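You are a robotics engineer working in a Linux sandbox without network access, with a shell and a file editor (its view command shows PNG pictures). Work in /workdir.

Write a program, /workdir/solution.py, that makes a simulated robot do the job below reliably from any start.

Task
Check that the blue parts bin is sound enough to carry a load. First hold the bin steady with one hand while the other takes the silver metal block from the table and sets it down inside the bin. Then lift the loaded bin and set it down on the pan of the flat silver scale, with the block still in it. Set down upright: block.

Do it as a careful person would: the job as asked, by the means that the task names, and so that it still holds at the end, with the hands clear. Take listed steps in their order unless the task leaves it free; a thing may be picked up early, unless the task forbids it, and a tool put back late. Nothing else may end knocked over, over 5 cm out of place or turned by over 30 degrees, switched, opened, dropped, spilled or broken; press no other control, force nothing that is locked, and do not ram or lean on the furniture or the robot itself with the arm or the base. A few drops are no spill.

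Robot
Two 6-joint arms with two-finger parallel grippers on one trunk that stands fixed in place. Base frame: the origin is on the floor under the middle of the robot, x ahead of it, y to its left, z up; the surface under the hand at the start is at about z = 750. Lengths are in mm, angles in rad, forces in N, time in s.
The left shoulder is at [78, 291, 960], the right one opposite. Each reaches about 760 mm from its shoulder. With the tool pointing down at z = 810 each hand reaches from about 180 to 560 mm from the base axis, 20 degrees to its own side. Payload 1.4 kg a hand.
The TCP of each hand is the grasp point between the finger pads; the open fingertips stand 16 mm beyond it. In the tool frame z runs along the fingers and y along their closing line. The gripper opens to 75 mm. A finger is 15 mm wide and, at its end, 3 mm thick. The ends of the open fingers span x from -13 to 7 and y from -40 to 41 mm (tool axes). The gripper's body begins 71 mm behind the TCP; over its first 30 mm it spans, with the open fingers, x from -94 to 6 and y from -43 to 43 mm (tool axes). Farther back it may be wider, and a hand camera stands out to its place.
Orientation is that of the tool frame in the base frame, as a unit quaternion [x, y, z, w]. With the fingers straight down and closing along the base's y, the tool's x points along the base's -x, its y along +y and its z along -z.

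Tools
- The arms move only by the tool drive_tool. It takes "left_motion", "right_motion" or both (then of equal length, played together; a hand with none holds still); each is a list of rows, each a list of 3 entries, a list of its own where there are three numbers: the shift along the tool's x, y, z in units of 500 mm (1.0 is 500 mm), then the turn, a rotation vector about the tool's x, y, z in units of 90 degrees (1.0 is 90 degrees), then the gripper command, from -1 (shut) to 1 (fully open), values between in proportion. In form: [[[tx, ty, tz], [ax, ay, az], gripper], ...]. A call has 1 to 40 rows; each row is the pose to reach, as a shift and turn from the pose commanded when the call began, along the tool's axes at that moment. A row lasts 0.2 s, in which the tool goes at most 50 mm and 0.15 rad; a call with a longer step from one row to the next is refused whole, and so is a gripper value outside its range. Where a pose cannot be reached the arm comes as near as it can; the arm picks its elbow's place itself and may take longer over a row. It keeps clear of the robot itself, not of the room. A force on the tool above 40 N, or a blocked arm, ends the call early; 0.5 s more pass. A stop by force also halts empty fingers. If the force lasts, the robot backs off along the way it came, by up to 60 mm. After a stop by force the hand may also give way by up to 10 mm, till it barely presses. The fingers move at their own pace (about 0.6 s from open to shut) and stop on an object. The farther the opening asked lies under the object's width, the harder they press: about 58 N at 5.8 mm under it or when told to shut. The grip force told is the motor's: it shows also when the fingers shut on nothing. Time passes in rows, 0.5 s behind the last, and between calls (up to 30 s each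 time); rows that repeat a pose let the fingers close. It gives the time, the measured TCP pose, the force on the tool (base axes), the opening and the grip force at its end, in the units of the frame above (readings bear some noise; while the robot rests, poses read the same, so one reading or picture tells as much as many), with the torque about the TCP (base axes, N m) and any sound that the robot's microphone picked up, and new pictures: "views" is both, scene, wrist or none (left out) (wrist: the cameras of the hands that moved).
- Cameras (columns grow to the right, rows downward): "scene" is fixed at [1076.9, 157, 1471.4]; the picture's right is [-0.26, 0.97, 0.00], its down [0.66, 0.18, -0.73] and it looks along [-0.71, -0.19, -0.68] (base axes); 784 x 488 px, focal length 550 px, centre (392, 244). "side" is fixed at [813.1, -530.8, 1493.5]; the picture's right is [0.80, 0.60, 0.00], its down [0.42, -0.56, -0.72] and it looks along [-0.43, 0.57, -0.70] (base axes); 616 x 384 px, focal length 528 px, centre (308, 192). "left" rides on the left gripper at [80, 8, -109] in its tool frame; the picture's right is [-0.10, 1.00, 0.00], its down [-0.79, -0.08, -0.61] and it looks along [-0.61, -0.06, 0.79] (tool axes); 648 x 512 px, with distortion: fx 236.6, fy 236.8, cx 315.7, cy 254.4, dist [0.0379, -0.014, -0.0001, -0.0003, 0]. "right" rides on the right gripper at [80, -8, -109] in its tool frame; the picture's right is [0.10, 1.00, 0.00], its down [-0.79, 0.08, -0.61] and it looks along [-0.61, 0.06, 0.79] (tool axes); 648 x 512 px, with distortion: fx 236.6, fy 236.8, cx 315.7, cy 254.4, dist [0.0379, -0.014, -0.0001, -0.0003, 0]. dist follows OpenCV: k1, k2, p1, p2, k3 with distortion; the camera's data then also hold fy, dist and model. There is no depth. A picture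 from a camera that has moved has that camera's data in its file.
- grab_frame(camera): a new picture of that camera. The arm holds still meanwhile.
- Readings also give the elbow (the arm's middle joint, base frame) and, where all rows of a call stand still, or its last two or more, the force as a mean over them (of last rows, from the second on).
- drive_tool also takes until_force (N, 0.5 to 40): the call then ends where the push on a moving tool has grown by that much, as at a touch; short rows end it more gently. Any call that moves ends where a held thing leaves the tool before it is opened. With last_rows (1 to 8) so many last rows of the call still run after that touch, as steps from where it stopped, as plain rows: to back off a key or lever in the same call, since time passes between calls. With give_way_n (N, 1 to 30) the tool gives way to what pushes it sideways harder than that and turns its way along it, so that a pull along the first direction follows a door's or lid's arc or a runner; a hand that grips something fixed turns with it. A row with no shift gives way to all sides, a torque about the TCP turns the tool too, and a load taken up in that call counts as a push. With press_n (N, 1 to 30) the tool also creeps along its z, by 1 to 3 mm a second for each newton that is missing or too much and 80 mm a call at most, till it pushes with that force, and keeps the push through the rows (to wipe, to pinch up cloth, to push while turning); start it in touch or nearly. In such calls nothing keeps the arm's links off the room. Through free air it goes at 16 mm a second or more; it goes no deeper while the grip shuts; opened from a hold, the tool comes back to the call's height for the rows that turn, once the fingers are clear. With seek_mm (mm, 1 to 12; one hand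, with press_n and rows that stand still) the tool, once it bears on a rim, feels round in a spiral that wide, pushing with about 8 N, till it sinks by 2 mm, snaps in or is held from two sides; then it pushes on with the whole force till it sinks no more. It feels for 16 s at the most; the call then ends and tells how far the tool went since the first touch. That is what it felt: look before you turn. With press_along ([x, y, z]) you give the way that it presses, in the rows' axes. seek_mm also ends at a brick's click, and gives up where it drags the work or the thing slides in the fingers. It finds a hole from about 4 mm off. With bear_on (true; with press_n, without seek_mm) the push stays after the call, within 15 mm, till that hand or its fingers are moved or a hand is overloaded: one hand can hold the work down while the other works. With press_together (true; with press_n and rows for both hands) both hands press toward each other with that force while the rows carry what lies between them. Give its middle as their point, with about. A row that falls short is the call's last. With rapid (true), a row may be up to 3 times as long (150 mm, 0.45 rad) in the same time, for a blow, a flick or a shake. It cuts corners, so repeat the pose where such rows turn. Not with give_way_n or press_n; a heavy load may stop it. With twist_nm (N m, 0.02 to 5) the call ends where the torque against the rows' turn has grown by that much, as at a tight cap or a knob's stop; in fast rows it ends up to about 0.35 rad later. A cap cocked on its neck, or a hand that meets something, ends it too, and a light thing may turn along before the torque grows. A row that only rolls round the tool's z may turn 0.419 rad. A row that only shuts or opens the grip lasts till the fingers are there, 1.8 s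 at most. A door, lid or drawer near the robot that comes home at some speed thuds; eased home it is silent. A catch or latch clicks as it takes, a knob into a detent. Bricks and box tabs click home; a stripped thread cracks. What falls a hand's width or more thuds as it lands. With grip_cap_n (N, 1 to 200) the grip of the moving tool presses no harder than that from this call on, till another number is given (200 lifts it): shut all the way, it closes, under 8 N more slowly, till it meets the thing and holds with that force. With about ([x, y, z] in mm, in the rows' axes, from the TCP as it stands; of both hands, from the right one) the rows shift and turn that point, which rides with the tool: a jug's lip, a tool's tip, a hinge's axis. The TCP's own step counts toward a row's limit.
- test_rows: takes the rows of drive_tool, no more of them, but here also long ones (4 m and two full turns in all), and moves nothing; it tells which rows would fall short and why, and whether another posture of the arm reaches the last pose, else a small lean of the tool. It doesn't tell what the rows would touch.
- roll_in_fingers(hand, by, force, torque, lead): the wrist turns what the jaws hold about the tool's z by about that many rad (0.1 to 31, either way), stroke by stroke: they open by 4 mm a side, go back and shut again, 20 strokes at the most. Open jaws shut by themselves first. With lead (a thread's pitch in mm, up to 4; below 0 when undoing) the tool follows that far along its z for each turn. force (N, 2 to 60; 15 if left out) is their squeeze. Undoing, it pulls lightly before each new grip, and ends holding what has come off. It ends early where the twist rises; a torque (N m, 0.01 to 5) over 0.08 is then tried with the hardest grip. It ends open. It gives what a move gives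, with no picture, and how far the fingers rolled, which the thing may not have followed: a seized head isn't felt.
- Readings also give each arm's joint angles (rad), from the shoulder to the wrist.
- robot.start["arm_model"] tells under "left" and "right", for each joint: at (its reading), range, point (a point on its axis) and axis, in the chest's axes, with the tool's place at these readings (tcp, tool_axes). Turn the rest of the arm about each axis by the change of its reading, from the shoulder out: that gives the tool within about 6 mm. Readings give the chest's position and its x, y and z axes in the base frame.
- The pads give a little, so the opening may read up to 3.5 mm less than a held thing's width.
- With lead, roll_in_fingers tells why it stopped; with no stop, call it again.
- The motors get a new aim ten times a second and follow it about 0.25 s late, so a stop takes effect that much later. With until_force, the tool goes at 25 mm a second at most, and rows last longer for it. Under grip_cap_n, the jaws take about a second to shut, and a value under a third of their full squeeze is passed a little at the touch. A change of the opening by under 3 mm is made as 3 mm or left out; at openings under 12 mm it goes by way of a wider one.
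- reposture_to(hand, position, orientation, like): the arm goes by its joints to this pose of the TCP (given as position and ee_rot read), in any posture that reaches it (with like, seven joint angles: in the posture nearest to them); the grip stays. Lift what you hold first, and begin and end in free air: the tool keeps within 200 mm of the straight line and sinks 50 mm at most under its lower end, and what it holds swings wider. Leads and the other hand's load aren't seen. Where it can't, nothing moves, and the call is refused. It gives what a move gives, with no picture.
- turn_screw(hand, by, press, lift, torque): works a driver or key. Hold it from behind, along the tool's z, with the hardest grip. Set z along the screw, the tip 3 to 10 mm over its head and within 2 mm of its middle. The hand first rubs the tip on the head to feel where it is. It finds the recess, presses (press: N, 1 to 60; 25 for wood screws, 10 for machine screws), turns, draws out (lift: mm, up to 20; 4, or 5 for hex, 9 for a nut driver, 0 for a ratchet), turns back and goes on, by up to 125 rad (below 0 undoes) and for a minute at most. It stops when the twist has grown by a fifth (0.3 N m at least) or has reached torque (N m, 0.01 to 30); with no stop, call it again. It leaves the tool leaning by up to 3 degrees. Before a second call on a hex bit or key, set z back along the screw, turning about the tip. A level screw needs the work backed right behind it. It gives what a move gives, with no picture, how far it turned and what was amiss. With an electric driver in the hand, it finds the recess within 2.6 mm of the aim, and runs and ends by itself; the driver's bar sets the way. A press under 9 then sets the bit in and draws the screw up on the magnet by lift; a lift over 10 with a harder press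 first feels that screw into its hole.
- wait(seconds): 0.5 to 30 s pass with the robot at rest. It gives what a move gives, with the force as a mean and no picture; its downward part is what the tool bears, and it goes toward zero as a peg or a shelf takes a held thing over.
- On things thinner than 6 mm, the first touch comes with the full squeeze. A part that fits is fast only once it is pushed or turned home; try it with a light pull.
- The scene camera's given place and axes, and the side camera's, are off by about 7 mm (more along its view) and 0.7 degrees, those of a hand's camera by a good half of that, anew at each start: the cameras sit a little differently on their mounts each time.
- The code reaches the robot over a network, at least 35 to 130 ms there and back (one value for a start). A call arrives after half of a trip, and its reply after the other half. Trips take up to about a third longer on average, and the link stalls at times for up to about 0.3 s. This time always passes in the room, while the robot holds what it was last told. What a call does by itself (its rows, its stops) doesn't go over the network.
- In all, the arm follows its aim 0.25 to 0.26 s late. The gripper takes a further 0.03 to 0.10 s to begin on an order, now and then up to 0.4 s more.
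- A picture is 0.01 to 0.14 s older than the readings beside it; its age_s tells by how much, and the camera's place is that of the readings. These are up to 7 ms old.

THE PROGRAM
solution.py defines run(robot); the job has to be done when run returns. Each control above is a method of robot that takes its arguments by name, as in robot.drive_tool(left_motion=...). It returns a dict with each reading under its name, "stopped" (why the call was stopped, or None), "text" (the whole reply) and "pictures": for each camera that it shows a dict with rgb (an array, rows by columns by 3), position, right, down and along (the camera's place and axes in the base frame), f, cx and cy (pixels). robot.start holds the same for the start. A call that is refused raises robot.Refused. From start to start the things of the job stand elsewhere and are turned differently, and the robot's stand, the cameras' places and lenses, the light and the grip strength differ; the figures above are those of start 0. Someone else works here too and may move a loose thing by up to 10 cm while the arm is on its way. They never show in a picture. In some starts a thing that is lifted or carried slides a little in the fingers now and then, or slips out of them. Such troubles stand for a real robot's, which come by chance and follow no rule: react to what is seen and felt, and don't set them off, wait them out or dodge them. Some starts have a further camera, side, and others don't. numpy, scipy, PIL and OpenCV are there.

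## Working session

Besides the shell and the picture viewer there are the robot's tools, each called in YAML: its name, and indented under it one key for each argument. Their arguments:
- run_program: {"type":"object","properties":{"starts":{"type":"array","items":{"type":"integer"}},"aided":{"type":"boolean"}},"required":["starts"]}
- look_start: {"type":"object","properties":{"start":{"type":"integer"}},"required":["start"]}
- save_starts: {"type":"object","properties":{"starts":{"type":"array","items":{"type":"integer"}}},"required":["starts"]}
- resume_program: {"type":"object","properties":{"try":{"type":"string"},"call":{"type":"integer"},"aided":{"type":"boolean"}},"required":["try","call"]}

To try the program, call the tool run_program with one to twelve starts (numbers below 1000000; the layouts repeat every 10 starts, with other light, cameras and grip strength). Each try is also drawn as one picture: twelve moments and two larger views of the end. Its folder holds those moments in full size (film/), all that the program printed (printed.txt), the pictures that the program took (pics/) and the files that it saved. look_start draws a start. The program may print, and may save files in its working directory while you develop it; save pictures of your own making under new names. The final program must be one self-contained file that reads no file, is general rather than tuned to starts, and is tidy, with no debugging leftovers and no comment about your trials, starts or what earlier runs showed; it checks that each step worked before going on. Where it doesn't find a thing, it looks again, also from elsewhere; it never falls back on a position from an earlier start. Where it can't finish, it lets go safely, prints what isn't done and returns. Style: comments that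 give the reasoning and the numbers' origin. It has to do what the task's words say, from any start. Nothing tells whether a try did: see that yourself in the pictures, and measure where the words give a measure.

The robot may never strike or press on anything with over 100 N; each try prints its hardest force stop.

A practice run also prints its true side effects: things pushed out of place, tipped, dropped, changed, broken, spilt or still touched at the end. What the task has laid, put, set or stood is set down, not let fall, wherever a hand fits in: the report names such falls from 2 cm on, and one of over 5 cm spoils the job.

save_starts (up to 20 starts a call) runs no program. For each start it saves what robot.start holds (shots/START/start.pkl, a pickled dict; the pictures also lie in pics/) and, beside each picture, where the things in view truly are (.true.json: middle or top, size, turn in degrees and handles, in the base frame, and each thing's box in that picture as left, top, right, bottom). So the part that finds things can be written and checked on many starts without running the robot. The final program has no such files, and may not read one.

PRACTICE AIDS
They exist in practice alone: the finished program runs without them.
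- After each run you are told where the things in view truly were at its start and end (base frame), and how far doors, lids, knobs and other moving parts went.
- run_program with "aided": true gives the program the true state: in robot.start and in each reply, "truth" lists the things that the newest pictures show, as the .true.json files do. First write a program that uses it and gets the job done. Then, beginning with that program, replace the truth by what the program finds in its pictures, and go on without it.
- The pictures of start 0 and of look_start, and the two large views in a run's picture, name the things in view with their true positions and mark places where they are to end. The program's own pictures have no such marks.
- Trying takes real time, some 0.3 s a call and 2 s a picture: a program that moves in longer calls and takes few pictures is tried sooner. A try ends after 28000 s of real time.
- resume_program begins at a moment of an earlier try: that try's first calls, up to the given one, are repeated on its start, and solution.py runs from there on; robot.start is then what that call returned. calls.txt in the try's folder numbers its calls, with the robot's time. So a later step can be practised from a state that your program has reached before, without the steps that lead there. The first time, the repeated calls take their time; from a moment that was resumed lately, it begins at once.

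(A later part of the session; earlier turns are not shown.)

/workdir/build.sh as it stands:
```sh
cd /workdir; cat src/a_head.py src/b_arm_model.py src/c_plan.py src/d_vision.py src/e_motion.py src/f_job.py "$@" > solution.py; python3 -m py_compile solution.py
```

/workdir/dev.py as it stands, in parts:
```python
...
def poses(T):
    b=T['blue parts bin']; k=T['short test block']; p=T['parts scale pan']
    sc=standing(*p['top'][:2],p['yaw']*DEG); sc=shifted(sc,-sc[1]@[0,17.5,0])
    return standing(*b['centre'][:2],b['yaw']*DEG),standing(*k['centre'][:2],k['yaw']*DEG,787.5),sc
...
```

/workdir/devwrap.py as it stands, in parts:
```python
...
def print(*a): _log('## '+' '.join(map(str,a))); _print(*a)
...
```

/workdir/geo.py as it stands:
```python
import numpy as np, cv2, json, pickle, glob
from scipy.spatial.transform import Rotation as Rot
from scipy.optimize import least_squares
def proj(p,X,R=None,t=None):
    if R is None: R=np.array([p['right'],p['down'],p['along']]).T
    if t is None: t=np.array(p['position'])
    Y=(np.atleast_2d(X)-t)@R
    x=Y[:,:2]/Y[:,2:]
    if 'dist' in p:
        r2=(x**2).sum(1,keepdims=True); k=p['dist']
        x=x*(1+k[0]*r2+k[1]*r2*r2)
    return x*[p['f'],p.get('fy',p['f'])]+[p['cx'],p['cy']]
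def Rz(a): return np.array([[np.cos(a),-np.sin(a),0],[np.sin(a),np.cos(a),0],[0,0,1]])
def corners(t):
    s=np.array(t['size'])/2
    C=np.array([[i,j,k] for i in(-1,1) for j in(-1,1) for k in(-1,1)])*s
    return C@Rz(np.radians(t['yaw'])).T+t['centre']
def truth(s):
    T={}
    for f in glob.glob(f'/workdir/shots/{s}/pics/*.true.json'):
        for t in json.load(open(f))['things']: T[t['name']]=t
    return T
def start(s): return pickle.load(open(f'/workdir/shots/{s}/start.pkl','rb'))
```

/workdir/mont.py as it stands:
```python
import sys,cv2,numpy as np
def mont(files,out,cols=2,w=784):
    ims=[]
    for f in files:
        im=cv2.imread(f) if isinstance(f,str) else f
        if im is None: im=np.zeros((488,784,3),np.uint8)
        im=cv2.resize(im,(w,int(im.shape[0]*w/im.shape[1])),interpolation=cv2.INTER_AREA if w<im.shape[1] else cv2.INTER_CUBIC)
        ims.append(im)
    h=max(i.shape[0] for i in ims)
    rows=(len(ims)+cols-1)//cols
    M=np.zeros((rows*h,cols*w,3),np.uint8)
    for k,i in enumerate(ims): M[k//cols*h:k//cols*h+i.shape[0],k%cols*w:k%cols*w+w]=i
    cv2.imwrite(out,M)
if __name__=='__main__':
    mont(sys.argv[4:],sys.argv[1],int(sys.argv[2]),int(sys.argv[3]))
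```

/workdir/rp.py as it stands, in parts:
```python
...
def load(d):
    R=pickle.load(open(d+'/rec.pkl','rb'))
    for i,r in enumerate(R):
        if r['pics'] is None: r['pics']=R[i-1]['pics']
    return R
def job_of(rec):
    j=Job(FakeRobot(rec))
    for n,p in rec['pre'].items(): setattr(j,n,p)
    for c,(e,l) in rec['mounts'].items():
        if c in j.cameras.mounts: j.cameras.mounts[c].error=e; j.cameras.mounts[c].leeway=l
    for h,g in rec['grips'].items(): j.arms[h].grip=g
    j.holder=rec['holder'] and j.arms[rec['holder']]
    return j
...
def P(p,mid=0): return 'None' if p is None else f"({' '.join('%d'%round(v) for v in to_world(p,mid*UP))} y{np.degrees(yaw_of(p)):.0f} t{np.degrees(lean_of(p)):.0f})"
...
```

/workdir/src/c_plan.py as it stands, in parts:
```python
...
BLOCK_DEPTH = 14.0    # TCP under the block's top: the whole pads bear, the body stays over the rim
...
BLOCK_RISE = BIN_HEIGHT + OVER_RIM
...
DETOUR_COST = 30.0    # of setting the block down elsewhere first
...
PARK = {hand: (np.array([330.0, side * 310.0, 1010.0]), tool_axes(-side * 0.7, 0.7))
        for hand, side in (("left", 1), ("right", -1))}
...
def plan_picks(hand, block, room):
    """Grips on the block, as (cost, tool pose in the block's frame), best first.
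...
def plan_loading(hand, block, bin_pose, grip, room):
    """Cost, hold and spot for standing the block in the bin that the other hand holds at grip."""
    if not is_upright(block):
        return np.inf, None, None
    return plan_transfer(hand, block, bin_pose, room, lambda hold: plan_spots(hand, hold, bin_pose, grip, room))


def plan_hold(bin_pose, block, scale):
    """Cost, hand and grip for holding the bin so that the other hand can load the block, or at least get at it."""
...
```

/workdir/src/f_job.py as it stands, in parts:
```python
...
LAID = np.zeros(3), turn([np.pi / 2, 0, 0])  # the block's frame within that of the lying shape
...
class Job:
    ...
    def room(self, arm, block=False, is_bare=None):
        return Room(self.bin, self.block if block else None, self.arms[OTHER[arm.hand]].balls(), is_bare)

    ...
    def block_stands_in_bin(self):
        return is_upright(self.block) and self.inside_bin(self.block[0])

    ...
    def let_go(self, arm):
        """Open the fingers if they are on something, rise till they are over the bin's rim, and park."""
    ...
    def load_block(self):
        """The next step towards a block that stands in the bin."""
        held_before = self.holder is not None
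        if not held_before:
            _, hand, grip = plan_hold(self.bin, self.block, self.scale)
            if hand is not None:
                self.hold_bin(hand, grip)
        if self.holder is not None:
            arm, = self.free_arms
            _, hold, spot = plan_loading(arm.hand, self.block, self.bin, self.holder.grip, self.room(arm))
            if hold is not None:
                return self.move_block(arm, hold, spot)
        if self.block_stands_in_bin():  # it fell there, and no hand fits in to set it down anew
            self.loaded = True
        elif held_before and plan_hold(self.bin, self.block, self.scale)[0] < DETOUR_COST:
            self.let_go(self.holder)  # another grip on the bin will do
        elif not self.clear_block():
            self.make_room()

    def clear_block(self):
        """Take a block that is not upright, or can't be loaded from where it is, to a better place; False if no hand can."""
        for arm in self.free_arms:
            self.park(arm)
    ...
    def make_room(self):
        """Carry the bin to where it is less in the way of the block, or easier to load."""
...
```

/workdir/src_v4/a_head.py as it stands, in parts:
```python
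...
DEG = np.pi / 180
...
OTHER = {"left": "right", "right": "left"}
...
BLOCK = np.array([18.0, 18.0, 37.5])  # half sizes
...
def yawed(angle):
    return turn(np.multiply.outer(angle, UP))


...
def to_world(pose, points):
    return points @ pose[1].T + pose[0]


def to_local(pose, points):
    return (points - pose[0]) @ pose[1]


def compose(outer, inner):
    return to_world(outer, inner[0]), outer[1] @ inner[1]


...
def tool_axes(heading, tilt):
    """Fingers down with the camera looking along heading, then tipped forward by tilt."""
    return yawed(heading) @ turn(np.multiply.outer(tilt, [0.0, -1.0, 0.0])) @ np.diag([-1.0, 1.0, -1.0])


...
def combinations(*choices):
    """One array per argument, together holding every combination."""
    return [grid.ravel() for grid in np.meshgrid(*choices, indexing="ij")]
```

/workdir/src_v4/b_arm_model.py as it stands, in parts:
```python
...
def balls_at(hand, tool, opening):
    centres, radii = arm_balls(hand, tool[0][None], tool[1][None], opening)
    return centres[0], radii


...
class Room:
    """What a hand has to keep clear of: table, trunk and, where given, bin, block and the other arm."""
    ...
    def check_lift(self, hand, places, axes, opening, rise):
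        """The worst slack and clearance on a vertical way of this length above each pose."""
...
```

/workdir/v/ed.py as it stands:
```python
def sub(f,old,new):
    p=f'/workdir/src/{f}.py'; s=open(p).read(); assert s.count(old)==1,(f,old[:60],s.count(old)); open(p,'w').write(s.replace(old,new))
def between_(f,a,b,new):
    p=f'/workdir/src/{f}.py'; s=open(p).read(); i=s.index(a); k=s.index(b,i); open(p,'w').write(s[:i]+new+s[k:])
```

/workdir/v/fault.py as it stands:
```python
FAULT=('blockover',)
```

```bash
cd /workdir; for s in 25 33; do echo == $s; grep -v "see_scale inf" runs/019_start$s/log.txt | cut -c1-150 | sed -n '/FAULT/,$p' | head -$((s==25?9:22)); done; grep -h watch_rim -B1 runs/019_*/log.txt | cut -c1-110
```

```text
== 25
FAULT
  SND ['heard: thud']
## Trouble: it slipped (injected).
37 54s see_bin 1.43 (441 -15 813 y-116 t0) [439 -11 812 y-116 t0] sc si ri[-2,-6,3,-2,-5,3]
37 54s see_block 0.86 (450 -40 792 y-26 t0) [448 -37 791 y-112 t0] sc si
38 62s look_at True right [433.8 -32.5 791.5] [-0.6  0.3  0.7]
41 62s see_block 1.35 (450 -41 791 y-23 t0) [448 -37 791 y-112 t0] sc si ri[-5,-1,1,1,-3,3]
42 69s find_top known True (450 -40 792 y-26 t0) [448 -37 791 y-112 t0]
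45 69s see_bin 1.55 (441 -16 812 y-116 t0) [439 -11 812 y-116 t0] sc si ri[-2,-7,2,-2,-6,3]
== 33
FAULT
  SND ['heard: thud']
## Trouble: it slipped (injected).
37 62s see_bin 0.86 (414 -61 813 y-159 t0) [418 -60 813 y-160 t0] sc ri[-1,6,-3,-1,1,1]
37 62s see_block 0.00 None [454 -125 772 y-161 t90] 
38 72s look_at True right [414.9 -87.5 787.5] [0. 0. 1.]
41 72s see_block 0.94 (447 -112 772 y-161 t90) [454 -125 772 y-161 t90] ri[1,7,-6,-2,4,1]
42 80s find_top known True (447 -112 772 y-161 t90) [454 -126 772 y-161 t90]
## Trouble: the block is out of reach or sight in the bin.
52 89s see_bin 1.65 (416 -62 813 y-159 t0) [419 -61 812 y-160 t0] sc le[-9,0,1,0,0,0] ri[-2,6,-1,-1,1,1]
52 89s see_block 0.00 None [454 -126 772 y-161 t90] 
53 99s look_at True left [ 446.9 -112.4  787.5] [0. 0. 1.]
57 99s see_block 0.52 (437 -114 772 y132 t90) [454 -126 772 y-161 t90] le[-8,0,1,1,0,0]
59 113s look_at True right [ 446.9 -112.4  787.5] [0. 0. 1.]
63 113s see_block 0.87 (450 -115 772 y-82 t90) [454 -126 772 y-161 t90] ri[-2,6,-4,-1,1,1]
## Trouble: the block is out of reach or sight in the bin.
68 120s see_bin 1.64 (417 -63 812 y-159 t0) [419 -61 812 y-160 t0] sc le[-9,0,0,0,0,0] ri[-1,7,-2,-1,1,1]
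68 120s see_block 0.00 None [454 -126 772 y-161 t90] 
69 131s look_at True left [ 449.9 -114.8  787.5] [0. 0. 1.]
73 131s see_block 0.60 (437 -115 772 y179 t90) [454 -126 772 y-161 t90] le[-8,0,-1,0,0,0]
82 145s see_block 0.00 None [454 -126 772 y-161 t90] 
## Trouble: the block is out of sight.
```

View /workdir/runs/019_start33/film.png

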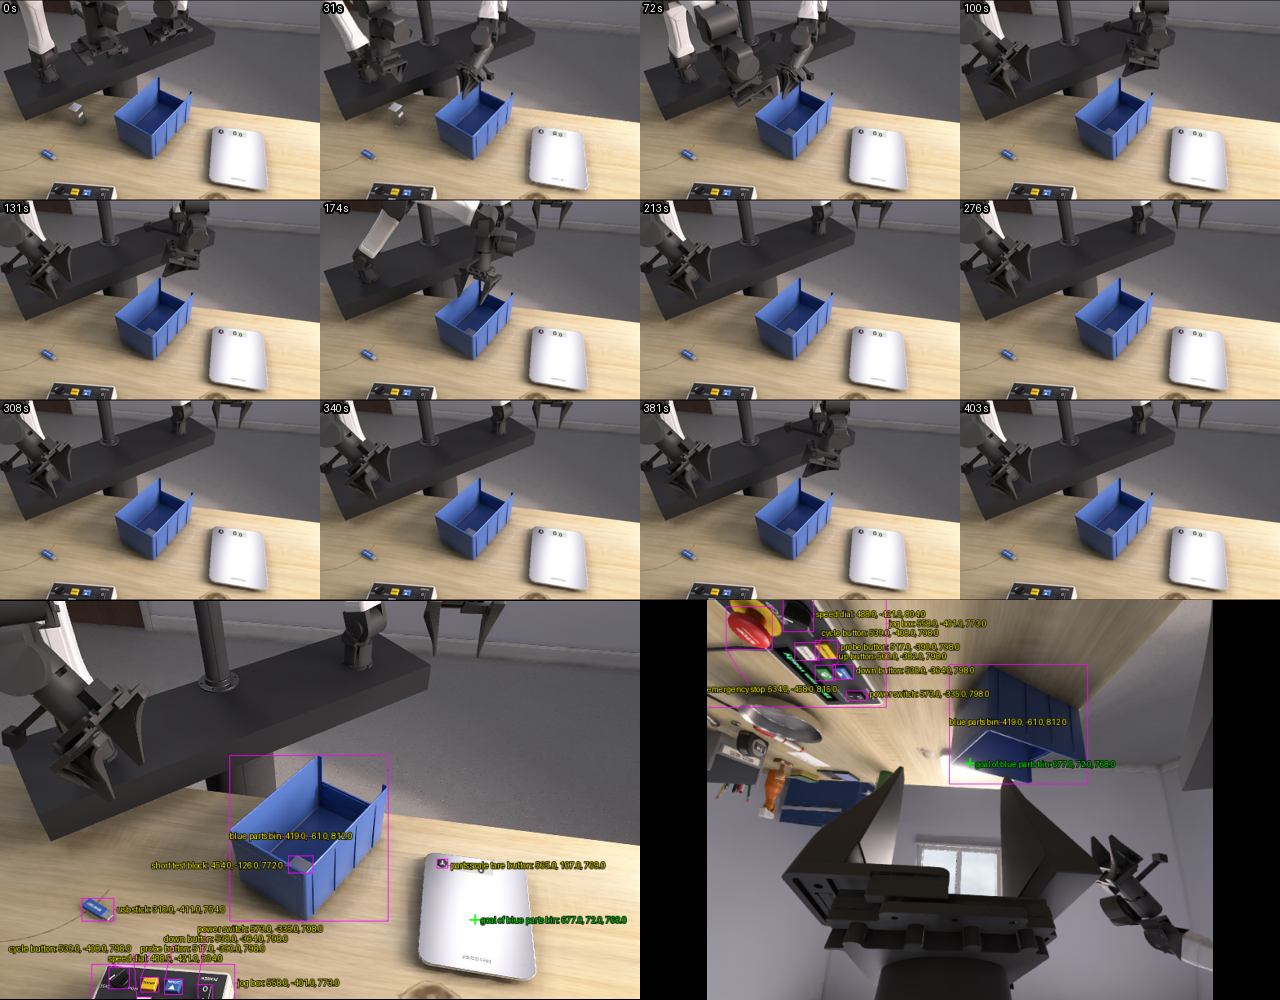

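```bash
cd /workdir; export OMP_NUM_THREADS=1 OPENBLAS_NUM_THREADS=1; cat > t37.py <<'E'
from rp import *
R=load('runs/019_start25'); r=[r for r in R if r['n']==45][0]; j=job_of(r); arm,=j.free_arms; room=j.room(arm)
print(P(j.block),to_local(j.bin,j.block[0]),j.holder.grip[0])
quarter, tilt = combinations(np.arange(4), np.array([-15, 0, 15, 25, 35, 45]) * DEG)
axes = tool_axes(quarter * np.pi / 2, tilt); places=-np.sign(axes[:, :, 2].round(6))*[0,0,BLOCK[2]-BLOCK_DEPTH]
tool=to_world(j.block,places),j.block[1]@axes
for op in (66,54):
    s,c=room.check_lift(arm.hand,*tool,op,BLOCK_RISE); print(op); print(np.c_[s.reshape(4,6),c.reshape(4,6)].round())
print(plan_loading(arm.hand,j.block,j.bin,j.holder.grip,room)[0],plan_hold(j.bin,j.block,j.scale)[:2])
E
python3 t37.py;  grep -v "see_scale inf" runs/019_start25/log.txt | cut -c1-150 | sed -n 6,14p; grep -v "see_scale inf" runs/019_start26/log.txt | cut -c1-150 | sed -n '/FAULT/,$p' | head -18
```

```text
(450 -40 792 y-26 t0) [18.6 18.9 41.5] [-66.8 -32.1 102.5]
66
[[ -44.  -32.    4.   27.   46.   63.   30.   30.   -3.   -3.  -23.  -47.]
 [ -70.  -30.   19.   53.   88.  119.   30.   30.  -17.   -1.    0.  -10.]
 [  13.   -1.  -50.  -60.  -71.  -85.  -54.   30.   30.   30.   30.   30.]
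 [ -54.  -58.  -66.  -73.  -87. -101.   30.   30.   30.   30.   30.   30.]]
54
[[ -44.  -32.    4.   27.   46.   63.   30.   30.    3.    3.  -23.  -47.]
 [ -70.  -30.   19.   53.   88.  119.   30.   30.  -14.   -2.    0.  -10.]
 [  13.   -1.  -50.  -60.  -71.  -85.  -54.   30.   30.   30.   30.   30.]
 [ -54.  -58.  -66.  -73.  -87. -101.   30.   30.   30.   30.   30.   30.]]
inf (inf, None)
12 24s take bin left open 2.8 grip [-72.  -33.2 101.1] 58
15 24s see_bin 1.53 (441 -15 813 y-116 t0) [439 -11 813 y-116 t0] sc si ri[2,-7,3,-2,-5,3]
19 28s see_block 0.80 (261 -101 787 y5 t0) [259 -96 787 y-86 t0] si ri[4,0,6,1,-6,4]
23 31s see_block 0.47 (262 -104 788 y3 t0) [259 -96 787 y-86 t0] ri[4,0,5,2,-6,4]
25 36s take block right open 35.6 grip [ 1.6  0.4 25.9] 35
28 41s watch_block 0.63 (264 -105 937 y3 t1) [261 -97 935 y-88 t1] grip [ 0.3  0.5 24.7] 36
FAULT
  SND ['heard: thud']
## Trouble: it slipped (injected).
FAULT
  SND ['heard: thud']
## Trouble: it slipped (injected).
38 58s see_bin 1.00 (459 8 812 y35 t0) [462 -1 813 y36 t0] sc ri[-6,-1,-2,-1,0,2]
38 58s see_block 0.63 (463 -24 792 y-73 t0) [466 -33 792 y110 t0] sc
39 67s look_at True right [480.1 -19.1 791.5] [0.7 0.2 0.7]
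42 67s see_block 0.77 (460 -32 792 y-70 t0) [466 -33 792 y110 t0] ri[-6,0,-4,-1,0,2]
44 80s look_at True right [457.5  -7.2 791.5] [-0.2  0.7  0.7]
47 80s see_block 1.11 (462 -26 792 y-71 t0) [466 -33 792 y110 t0] sc ri[-1,4,-2,0,0,2]
49 90s look_at True right [445.7 -29.8 791.5] [-0.7 -0.2  0.7]
52 90s see_block 1.08 (462 -26 792 y-71 t0) [466 -33 792 y110 t0] sc ri[-4,4,-3,-1,0,2]
54 97s look_at True right [468.2 -41.6 791.5] [ 0.2 -0.7  0.7]
57 97s see_block 0.50 (461 -33 792 y-70 t0) [465 -33 791 y110 t0] ri[-6,1,-4,-2,-1,1]
58 101s find_top known True (463 -24 792 y-73 t0) [465 -33 791 y110 t0]
61 101s see_bin 1.02 (458 8 812 y35 t0) [461 -1 812 y36 t0] sc ri[-8,0,-4,0,-1,2]
61 101s see_block 0.64 (463 -25 792 y-73 t0) [465 -33 791 y110 t0] sc
69 110s watch_bin 0.79 (462 7 862 y36 t2) [464 -1 861 y37 t2] blk [469 -32 839 y111 t2]
80 117s watch_bin 0.82 (500 31 863 y56 t1) [502 24 862 y56 t1] blk [517 -5 840 y131 t1]
```

```bash
cd /workdir; export OMP_NUM_THREADS=1 OPENBLAS_NUM_THREADS=1; cat > t38.py <<'E'
import rp
from rp import *
from dev import poses,truth
rng=np.random.default_rng(0)
cases=[]
for s in range(10):
    B,K,S=poses(truth(s))
    for k in range(12):
        cases.append((B,(to_world(B,np.r_[rng.uniform(-30,30),rng.uniform(-65,65),41.5]),yawed(rng.uniform(0,6.3))),0))
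        while True:
            y=rng.uniform(0,6.3); p=np.r_[rng.uniform(-50,50),rng.uniform(-90,90),22]; ext=np.abs(yawed(y)@LAID[1])@BLOCK
            if (np.abs(p)+ext)[0]<68 and (np.abs(p)+ext)[1]<109: break
        cases.append((B,compose(B,(p,yawed(y)@LAID[1])),1))
for op in (66,54):
    rp.BLOCK_OPENING=op
    ok=np.array([(ly,any(bool(plan_picks(h,K,Room(B,None,balls_at(OTHER[h],PARK[OTHER[h]],75)))) for h in OTHER)) for B,K,ly in cases])
    print(op,'standing',ok[ok[:,0]==0,1].mean(),'lying',ok[ok[:,0]==1,1].mean())
E
python3 t38.py
```

```text
66 standing 0.4666666666666667 lying 0.05
54 standing 0.5583333333333333 lying 0.09166666666666666
```

```bash
cd /workdir; cat > v/e6.py <<'E'
from ed import *
sub('f_job','''        if self.block_stands_in_bin():  # it fell there, and no hand fits in to set it down anew
            self.loaded = True
        elif held_before and plan_hold(self.bin, self.block, self.scale)[0] < DETOUR_COST:
            self.let_go(self.holder)  # another grip on the bin will do
        elif not self.clear_block():
            self.make_room()
''','''        if held_before and plan_hold(self.bin, self.block, self.scale)[0] < DETOUR_COST:
            self.let_go(self.holder)  # another grip on the bin will do
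        elif not self.clear_block():
            if not self.block_stands_in_bin():
                return self.make_room()
            print("The block fell into the bin and stands there; no hand fits in to set it down anew.")
            self.loaded = True
''')
E
(cd v; python3 e6.py); echo "FAULT=()" > v/fault.py; sh build.sh devwrap.py v/fault.py
```

```text
(no output)
```

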